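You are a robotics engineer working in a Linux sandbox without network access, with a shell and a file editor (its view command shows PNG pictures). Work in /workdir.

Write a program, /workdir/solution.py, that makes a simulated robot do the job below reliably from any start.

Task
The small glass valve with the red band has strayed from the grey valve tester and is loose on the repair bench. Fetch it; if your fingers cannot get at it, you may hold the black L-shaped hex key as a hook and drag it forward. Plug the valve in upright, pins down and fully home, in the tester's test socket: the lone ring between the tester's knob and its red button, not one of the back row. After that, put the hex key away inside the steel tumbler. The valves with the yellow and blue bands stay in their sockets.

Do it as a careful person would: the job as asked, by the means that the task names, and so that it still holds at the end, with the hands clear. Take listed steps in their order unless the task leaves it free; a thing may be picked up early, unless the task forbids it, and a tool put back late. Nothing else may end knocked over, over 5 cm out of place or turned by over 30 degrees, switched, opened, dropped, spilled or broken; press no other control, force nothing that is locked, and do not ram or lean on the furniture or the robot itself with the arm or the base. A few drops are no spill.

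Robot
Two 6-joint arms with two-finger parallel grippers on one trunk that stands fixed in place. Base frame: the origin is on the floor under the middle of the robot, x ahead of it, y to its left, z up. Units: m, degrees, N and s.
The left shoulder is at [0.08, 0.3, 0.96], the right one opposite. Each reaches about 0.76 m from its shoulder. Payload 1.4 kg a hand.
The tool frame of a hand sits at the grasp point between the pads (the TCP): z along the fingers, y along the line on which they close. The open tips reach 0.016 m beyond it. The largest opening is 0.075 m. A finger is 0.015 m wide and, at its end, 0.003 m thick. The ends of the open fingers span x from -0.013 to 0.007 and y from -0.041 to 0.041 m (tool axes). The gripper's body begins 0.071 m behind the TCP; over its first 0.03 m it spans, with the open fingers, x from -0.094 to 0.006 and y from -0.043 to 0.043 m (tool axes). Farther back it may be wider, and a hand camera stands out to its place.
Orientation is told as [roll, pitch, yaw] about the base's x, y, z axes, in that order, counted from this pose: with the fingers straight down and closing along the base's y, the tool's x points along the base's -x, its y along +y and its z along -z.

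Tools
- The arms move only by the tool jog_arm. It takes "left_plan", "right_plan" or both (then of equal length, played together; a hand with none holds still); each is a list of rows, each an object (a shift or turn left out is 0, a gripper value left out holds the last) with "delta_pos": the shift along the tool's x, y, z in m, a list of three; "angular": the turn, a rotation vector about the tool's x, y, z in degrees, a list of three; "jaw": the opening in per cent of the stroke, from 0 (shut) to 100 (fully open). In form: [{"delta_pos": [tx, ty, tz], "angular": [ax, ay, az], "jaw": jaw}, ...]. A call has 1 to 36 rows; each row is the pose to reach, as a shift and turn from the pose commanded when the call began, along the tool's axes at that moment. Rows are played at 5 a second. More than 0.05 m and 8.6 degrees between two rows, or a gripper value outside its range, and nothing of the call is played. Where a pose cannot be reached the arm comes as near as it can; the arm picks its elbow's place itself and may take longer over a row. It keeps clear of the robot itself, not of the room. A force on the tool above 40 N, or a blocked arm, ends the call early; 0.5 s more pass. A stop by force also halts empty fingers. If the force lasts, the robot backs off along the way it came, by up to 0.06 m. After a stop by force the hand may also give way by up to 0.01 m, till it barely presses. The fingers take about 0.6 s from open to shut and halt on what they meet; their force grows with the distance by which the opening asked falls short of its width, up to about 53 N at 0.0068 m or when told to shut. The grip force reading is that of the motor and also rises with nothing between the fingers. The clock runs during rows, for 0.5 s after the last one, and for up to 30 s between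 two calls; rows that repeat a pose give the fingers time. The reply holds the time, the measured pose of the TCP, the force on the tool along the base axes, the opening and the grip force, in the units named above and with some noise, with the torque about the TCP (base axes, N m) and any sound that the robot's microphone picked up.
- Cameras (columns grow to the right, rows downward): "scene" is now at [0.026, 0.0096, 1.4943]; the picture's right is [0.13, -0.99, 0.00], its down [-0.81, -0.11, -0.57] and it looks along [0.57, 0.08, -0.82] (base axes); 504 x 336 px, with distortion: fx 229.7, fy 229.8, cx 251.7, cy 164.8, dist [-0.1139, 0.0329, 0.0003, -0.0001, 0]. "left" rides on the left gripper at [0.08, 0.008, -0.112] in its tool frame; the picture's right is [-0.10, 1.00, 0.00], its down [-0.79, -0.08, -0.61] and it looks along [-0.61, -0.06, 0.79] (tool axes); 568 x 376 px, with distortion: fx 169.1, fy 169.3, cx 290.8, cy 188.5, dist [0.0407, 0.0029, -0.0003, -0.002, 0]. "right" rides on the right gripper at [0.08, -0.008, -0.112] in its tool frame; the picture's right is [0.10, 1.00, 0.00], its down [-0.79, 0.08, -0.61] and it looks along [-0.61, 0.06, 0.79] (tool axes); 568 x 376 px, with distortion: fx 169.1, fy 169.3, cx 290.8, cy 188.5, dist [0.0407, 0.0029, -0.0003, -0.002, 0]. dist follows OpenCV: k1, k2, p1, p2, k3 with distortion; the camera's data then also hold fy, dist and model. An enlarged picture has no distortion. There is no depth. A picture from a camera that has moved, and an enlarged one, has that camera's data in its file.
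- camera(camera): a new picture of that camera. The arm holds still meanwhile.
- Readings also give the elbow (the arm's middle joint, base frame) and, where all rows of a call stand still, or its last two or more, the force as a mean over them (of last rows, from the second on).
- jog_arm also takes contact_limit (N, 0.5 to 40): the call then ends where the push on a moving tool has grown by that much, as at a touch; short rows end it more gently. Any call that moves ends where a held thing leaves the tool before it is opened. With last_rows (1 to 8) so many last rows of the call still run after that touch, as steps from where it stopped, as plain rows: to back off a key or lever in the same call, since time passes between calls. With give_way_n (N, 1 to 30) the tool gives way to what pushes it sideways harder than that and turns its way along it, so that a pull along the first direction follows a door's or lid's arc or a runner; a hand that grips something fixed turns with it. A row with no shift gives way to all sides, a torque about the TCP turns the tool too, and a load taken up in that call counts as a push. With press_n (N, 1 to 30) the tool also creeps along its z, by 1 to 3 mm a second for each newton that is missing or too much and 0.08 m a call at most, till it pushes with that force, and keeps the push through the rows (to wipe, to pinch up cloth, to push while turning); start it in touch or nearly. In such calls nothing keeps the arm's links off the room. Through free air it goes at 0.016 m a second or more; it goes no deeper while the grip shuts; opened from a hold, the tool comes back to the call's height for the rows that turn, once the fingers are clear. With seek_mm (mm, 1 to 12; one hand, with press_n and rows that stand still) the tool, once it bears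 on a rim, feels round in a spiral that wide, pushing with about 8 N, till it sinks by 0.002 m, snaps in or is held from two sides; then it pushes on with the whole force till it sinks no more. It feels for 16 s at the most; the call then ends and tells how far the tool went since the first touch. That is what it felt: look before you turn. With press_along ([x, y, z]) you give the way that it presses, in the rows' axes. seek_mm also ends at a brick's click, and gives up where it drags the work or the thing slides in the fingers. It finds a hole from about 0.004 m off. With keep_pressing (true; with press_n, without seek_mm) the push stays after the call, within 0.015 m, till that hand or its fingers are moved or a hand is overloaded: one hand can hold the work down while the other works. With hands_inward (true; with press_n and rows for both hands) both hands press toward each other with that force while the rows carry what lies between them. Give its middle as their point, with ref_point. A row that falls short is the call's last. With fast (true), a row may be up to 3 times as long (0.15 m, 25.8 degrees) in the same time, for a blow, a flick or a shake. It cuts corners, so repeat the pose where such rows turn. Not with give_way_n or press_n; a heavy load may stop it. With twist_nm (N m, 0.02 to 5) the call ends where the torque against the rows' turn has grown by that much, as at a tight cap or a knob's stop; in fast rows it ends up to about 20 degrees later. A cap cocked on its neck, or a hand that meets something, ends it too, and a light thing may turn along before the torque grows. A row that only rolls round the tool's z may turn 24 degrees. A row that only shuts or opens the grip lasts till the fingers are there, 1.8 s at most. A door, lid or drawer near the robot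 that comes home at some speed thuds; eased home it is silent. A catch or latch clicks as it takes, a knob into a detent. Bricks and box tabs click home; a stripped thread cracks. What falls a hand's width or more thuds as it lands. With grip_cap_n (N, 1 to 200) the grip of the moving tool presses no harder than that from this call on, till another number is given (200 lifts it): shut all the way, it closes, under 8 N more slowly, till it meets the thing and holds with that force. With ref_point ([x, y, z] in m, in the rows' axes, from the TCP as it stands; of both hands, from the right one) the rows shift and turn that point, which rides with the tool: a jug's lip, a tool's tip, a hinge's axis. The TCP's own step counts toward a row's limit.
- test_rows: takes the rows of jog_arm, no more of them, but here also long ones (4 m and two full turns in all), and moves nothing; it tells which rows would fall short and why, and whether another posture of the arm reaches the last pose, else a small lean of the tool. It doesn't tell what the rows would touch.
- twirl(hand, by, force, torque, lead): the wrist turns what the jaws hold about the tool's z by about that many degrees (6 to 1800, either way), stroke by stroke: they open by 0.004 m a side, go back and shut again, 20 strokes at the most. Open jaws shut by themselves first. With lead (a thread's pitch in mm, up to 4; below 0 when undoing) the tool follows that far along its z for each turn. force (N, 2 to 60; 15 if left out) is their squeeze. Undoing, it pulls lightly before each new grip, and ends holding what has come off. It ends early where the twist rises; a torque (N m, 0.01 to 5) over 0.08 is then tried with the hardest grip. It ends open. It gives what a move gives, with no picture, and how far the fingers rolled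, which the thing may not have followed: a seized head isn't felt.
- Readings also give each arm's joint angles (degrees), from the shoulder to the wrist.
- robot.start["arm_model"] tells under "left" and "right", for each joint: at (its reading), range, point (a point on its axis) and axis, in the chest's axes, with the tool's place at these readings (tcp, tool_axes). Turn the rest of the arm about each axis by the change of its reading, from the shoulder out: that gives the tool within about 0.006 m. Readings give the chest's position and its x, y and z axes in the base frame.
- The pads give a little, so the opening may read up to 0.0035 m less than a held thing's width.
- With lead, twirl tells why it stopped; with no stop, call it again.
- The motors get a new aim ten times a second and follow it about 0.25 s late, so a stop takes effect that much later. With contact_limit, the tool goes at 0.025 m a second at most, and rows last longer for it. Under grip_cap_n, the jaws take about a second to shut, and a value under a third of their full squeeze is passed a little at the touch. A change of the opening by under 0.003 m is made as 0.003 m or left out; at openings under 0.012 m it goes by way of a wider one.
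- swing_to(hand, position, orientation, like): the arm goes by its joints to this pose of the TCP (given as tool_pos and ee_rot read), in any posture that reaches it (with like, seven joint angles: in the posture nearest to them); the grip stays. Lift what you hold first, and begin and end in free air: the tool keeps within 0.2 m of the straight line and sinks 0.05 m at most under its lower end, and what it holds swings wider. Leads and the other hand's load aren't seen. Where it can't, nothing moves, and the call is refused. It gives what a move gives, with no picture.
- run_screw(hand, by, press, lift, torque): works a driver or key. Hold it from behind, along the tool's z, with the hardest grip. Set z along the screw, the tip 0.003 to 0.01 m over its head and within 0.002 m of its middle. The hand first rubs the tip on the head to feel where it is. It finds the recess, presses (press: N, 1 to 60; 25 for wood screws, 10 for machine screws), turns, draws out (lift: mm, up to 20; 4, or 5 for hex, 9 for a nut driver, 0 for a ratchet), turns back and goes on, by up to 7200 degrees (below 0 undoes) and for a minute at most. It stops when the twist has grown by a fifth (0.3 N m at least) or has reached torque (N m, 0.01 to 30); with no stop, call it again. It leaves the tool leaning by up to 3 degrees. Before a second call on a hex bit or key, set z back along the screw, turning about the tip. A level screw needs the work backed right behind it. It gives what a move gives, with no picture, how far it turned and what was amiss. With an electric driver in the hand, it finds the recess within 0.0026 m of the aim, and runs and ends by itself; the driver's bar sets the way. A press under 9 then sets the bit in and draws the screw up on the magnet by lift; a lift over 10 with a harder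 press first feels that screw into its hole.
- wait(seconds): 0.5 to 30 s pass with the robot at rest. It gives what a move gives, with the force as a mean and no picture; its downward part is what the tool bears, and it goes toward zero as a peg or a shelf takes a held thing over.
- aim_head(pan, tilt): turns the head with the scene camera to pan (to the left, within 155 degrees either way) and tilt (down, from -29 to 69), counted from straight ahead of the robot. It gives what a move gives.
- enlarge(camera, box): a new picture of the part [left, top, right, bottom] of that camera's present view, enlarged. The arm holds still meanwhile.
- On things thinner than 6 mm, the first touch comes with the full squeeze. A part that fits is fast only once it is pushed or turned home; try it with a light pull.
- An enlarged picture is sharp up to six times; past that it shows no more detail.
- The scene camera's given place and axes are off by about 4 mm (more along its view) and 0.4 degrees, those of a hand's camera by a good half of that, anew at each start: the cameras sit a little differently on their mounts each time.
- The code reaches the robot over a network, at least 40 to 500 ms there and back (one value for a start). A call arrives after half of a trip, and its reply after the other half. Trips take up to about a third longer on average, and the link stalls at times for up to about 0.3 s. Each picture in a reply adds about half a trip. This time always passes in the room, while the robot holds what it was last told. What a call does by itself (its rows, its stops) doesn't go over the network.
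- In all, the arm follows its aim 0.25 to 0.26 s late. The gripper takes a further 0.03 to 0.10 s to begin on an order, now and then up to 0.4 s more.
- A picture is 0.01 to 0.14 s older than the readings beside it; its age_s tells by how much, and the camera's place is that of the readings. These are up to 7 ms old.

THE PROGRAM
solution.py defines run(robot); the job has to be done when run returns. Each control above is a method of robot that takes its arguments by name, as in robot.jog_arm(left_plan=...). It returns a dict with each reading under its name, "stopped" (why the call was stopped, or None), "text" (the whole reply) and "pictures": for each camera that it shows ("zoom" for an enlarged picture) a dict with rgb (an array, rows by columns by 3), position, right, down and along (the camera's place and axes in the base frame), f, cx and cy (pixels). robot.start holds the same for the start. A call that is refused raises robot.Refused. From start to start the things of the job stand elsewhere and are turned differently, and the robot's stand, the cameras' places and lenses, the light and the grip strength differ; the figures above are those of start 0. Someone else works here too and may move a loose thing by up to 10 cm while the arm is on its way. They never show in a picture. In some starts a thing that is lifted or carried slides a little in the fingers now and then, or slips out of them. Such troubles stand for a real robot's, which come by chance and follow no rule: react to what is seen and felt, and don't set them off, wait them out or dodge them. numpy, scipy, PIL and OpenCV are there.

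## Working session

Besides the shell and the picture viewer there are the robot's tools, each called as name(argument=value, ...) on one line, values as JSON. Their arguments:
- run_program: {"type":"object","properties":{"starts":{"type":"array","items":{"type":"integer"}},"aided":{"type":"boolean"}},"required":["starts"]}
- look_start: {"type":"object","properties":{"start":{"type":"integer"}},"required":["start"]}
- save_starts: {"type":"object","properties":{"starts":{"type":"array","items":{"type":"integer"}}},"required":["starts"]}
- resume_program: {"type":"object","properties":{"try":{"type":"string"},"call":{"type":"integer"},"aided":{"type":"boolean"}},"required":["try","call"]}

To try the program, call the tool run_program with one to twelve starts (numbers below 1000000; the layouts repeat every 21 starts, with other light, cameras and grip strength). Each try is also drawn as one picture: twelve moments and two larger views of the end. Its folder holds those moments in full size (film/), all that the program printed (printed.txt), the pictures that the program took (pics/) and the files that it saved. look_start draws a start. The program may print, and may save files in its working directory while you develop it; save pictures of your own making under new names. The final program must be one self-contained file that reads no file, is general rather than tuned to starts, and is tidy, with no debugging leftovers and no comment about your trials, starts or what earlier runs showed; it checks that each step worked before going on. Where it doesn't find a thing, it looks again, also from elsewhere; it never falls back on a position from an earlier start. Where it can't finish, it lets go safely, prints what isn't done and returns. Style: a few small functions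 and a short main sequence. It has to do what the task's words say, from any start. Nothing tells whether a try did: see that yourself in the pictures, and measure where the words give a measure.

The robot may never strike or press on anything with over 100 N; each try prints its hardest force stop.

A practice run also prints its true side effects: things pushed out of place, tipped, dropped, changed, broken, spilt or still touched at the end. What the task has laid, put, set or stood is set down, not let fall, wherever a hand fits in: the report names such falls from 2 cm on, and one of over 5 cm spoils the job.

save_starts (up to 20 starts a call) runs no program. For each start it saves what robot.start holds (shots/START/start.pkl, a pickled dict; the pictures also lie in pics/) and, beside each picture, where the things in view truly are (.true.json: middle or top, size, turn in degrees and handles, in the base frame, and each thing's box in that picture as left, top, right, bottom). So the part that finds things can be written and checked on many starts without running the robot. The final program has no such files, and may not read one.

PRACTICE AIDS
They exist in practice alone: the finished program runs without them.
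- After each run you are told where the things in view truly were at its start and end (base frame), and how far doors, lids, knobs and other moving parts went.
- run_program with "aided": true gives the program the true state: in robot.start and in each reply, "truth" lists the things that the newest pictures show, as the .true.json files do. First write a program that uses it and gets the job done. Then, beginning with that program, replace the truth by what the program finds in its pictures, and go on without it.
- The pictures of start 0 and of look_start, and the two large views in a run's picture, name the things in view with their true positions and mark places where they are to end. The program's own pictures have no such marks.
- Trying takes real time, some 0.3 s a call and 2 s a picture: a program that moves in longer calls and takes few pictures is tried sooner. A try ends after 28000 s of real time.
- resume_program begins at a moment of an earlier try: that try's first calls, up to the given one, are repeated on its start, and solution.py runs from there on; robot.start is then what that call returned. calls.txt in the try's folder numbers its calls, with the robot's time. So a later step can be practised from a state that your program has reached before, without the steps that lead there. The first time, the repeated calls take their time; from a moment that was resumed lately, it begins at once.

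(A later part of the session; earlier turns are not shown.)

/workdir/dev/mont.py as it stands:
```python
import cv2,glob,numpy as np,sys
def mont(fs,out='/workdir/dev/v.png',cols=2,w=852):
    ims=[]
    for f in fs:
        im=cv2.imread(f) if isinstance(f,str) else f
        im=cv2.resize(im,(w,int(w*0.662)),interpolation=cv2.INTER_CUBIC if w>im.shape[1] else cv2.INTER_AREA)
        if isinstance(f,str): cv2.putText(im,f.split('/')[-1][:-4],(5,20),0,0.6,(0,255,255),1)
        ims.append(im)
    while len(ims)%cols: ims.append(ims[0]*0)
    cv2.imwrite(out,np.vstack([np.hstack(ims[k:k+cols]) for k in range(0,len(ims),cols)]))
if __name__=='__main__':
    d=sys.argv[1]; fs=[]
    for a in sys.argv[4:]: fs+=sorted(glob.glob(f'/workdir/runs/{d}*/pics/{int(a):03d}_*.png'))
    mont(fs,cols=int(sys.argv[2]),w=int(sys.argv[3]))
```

View /workdir/start0/pics/000_scene.png

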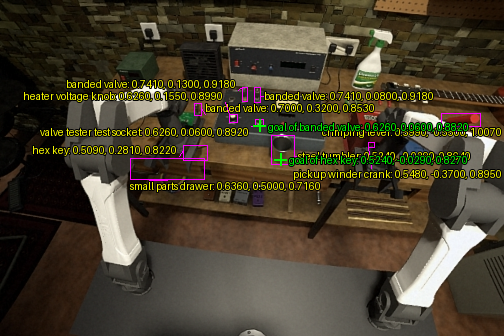

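```bash
cd /workdir && ls shots/0 shots/0/pics && cat shots/0/pics/*scene.true.json && ls runs/013_start1 runs/013_start1/film
```

```text
shots/0:
pics
start.pkl

shots/0/pics:
000_left.json
000_left.png
000_left.true.json
000_right.json
000_right.png
000_right.true.json
000_scene.json
000_scene.png
000_scene.true.json
{"time_s": 0.0, "things": [{"name": "banded valve", "centre": [0.7, 0.32, 0.853], "size": [0.021, 0.021, 0.066], "yaw": 0.0, "tilt": 0, "foot_top_z": [0.82, 0.886], "box": [194, 103, 201, 115]}, {"name": "valve tester test socket", "centre": [0.626, 0.06, 0.892], "size": [0.026, 0.026, 0.003], "yaw": -90.0, "tilt": 0, "foot_top_z": [0.89, 0.893], "box": [255, 119, 263, 125]}, {"name": "hex key", "centre": [0.509, 0.281, 0.822], "size": [0.095, 0.036, 0.005], "yaw": 118.0, "tilt": 0, "foot_top_z": [0.82, 0.825], "handles": [[0.527, 0.28, 0.822]], "box": [183, 145, 207, 160]}, {"name": "steel tumbler", "centre": [0.524, -0.029, 0.864], "size": [0.076, 0.074, 0.087], "yaw": 42.0, "tilt": 0, "foot_top_z": [0.82, 0.907], "box": [271, 135, 294, 164]}, {"name": "pickup winder crank", "centre": [0.548, -0.37, 0.895], "handles": [[0.531, -0.388, 0.895]], "moves": "turns", "axis": [1.0, 0.0, 0.0], "pivot": [0.566, -0.34, 0.895], "now": 0.0, "shut_open": [0.0, 360.0], "box": [368, 142, 374, 147]}, {"name": "heater voltage knob", "centre": [0.626, 0.155, 0.899], "handles": [[0.626, 0.155, 0.903]], "moves": "turns", "axis": [0.0, 0.0, -1.0], "pivot": [0.626, 0.155, 0.89], "now": 0.0, "shut_open": [0.0, 120.0], "box": [229, 114, 237, 122]}, {"name": "valve tester power switch", "centre": [0.626, -0.14, 0.896], "handles": [[0.619, -0.14, 0.899]], "moves": "turns", "axis": [0.0, -1.0, 0.0], "pivot": [0.626, -0.14, 0.895], "now": -7.0, "shut_open": [-7.0, 7.0]}, {"name":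 "shorts test button", "centre": [0.621, -0.085, 0.894], "handles": [[0.621, -0.085, 0.897]], "moves": "slides", "axis": [0.0, 0.0, -1.0], "now": -0.0, "shut_open": [0.0, 0.003]}, {"name": "pickup bobbin", "centre": [0.716, -0.34, 0.895], "moves": "turns", "axis": [1.0, 0.0, 0.0], "pivot": [0.706, -0.34, 0.895], "now": 0.0, "shut_open": [0.0, 360.0]}, {"name": "crimping lever", "centre": [0.599, -0.55, 1.007], "handles": [[0.561, -0.55, 1.053]], "moves": "turns", "axis": [0.0, -1.0, 0.0], "pivot": [0.696, -0.55, 0.892], "now": -50.0, "shut_open": [-50.0, 3.0], "box": [441, 113, 480, 126]}, {"name": "emission test button", "centre": [0.621, -0.03, 0.894], "handles": [[0.621, -0.03, 0.897]], "moves": "slides", "axis": [0.0, 0.0, -1.0], "now": -0.0, "shut_open": [0.0, 0.003]}, {"name": "small parts drawer", "centre": [0.636, 0.5, 0.716], "handles": [[0.45, 0.5, 0.73]], "moves": "slides", "axis": [-1.0, 0.0, 0.0], "now": 0.0, "shut_open": [0.0, 0.3], "box": [130, 158, 204, 179]}, {"name": "banded valve", "centre": [0.741, 0.13, 0.918], "size": [0.021, 0.021, 0.066], "yaw": -90.0, "tilt": 0, "foot_top_z": [0.885, 0.951], "box": [242, 87, 247, 101]}, {"name": "solder reel", "centre": [0.766, 0.42, 0.834], "size": [0.054, 0.054, 0.028], "yaw": 0.0, "tilt": 0, "foot_top_z": [0.82, 0.848]}, {"name": "waxing sponge", "centre": [0.536, -0.67, 0.836], "corners": [[0.497, -0.633, 0.823], [0.487, -0.692, 0.837], [0.575, -0.707, 0.849], [0.585, -0.648, 0.823]], "top_z": 0.852}, {"name": "banded valve", "centre": [0.741, 0.08, 0.918], "size": [0.021, 0.021, 0.066], "yaw": -90.0, "tilt": 0, "foot_top_z": [0.885, 0.951], "box": [254, 87, 260, 102]}]}runs/013_start1:
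calls.txt
film
film.png
log.pkl
pics
printed.txt
solution.py

runs/013_start1/film:
00_47s.png
01_54s.png
02_60s.png
03_75s.png
04_80s.png
05_104s.png
06_113s.png
07_125s.png
08_134s.png
09_163s.png
10_173s.png
11_177s.png
```

```bash
cd /workdir && ls runs/011_start1/pics runs/006_start0/pics | head -150; cat runs/011_start1/calls.txt | cut -c1-150 | head -70
```

```text
runs/006_start0/pics:
000_left.json
000_left.png
000_right.json
000_right.png
000_scene.json
000_scene.png
006_left.json
006_left.png
009_left.json
009_left.png
013_left.json
013_left.png
016_left.json
016_left.png
019_left.json
019_left.png
023_left.json
023_left.png
024_zoom.json
024_zoom.png
025_zoom.json
025_zoom.png
028_left.json
028_left.png
032_left.json
032_left.png
035_left.json
035_left.png
038_left.json
038_left.png
042_left.json
042_left.png
045_left.json
045_left.png
046_zoom.json
046_zoom.png
047_zoom.json
047_zoom.png
051_left.json
051_left.png
054_left.json
054_left.png
058_left.json
058_left.png
061_left.json
061_left.png
064_left.json
064_left.png
068_left.json
068_left.png
069_zoom.json
069_zoom.png
070_zoom.json
070_zoom.png
073_left.json
073_left.png
077_left.json
077_left.png
080_left.json
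080_left.png
084_left.json
084_left.png
087_left.json
087_left.png
090_left.json
090_left.png
091_zoom.json
091_zoom.png
093_zoom.json
093_zoom.png
096_left.json
096_left.png
099_left.json
099_left.png
103_left.json
103_left.png
106_left.json
106_left.png
110_left.json
110_left.png
113_left.json
113_left.png
114_zoom.json
114_zoom.png
115_zoom.json
115_zoom.png
119_left.json
119_left.png
122_left.json
122_left.png
125_left.json
125_left.png
129_left.json
129_left.png
132_left.json
132_left.png
136_left.json
136_left.png
137_zoom.json
137_zoom.png
138_zoom.json
138_zoom.png
141_left.json
141_left.png
145_left.json
145_left.png
148_left.json
148_left.png
152_left.json
152_left.png
155_left.json
155_left.png
158_left.json
158_left.png
159_zoom.json
159_zoom.png
160_zoom.json
160_zoom.png
164_left.json
164_left.png
167_left.json
167_left.png
170_zoom.json
170_zoom.png
171_zoom.json
171_zoom.png
172_zoom.json
172_zoom.png
173_zoom.json
173_zoom.png
174_zoom.json
174_zoom.png
175_zoom.json
175_zoom.png

runs/011_start1/pics:
000_left.json
000_left.png
000_right.json
000_right.png
000_scene.json
000_scene.png
006_scene.json
006_scene.png
007_zoom.json
007_zoom.png
010_left.json
010_left.png
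014_left.json
1 2.0 s jog_arm
2 3.5 s swing_to
3 5.3 s jog_arm
4 6.9 s swing_to
5 6.9 s camera
6 7.4 s enlarge
7 9.3 s swing_to
8 10.1 s jog_arm
9 10.1 s camera
10 11.3 s swing_to
11 12.0 s jog_arm
12 12.1 s camera
13 13.1 s swing_to
14 13.9 s jog_arm
15 13.9 s camera
16 15.1 s swing_to
17 16.0 s jog_arm
18 16.0 s camera
19 17.3 s swing_to
20 18.2 s jog_arm
21 18.3 s camera
22 19.5 s jog_arm
23 23.6 s jog_arm
24 23.7 s camera
25 23.8 s enlarge
26 27.8 s jog_arm
27 29.6 s jog_arm
28 30.5 s jog_arm
29 30.6 s camera
30 30.6 s enlarge
31 33.4 s jog_arm
32 36.2 s jog_arm
33 36.2 s camera
34 36.3 s enlarge
35 36.4 s enlarge
36 37.5 s swing_to
37 38.3 s jog_arm
38 38.3 s camera
39 40.3 s jog_arm
40 44.3 s jog_arm
41 44.3 s camera
42 44.5 s enlarge
43 46.0 s swing_to
44 46.8 s jog_arm
45 46.9 s camera
46 47.0 s camera
47 47.1 s enlarge
48 47.2 s camera
49 48.3 s wait
50 52.2 s jog_arm
51 52.3 s enlarge
52 53.3 s jog_arm
53 54.2 s jog_arm
54 54.3 s enlarge
55 55.3 s jog_arm
56 56.2 s jog_arm
57 56.3 s enlarge
58 57.3 s jog_arm
59 58.2 s jog_arm
60 58.3 s enlarge
61 59.3 s jog_arm
62 60.2 s jog_arm
63 60.3 s enlarge
64 61.3 s jog_arm
65 62.2 s jog_arm
66 62.3 s enlarge
67 63.3 s jog_arm
68 64.2 s jog_arm
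69 64.3 s enlarge
70 65.3 s jog_arm
```

View /workdir/runs/011_start1/film.png

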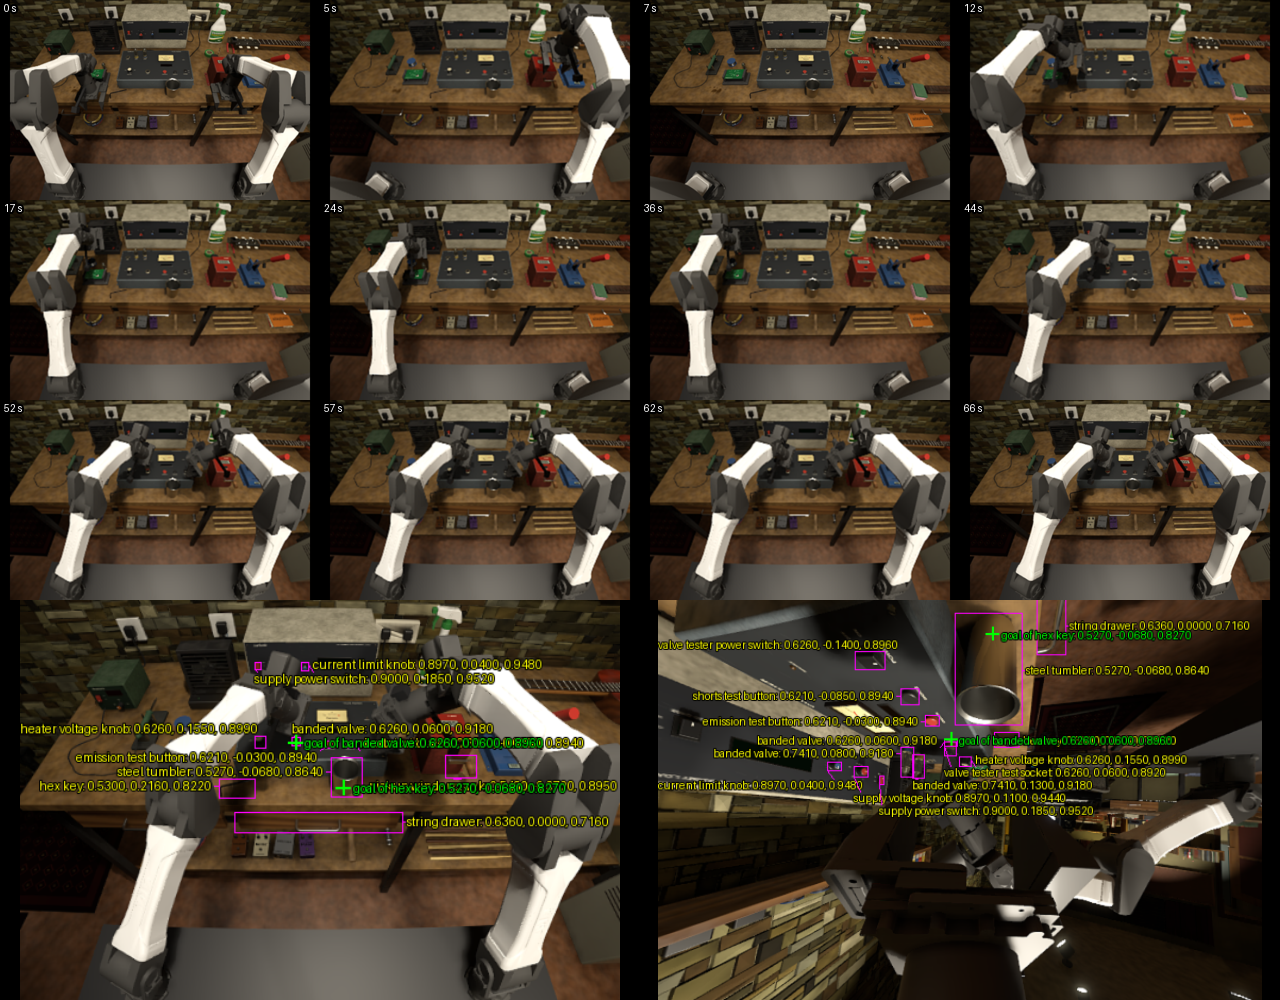

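```bash
cd /workdir && python3 dev/mont.py 011 3 600 21 24 25 30 34 35 42 7 15
```

```text
(no output)
```

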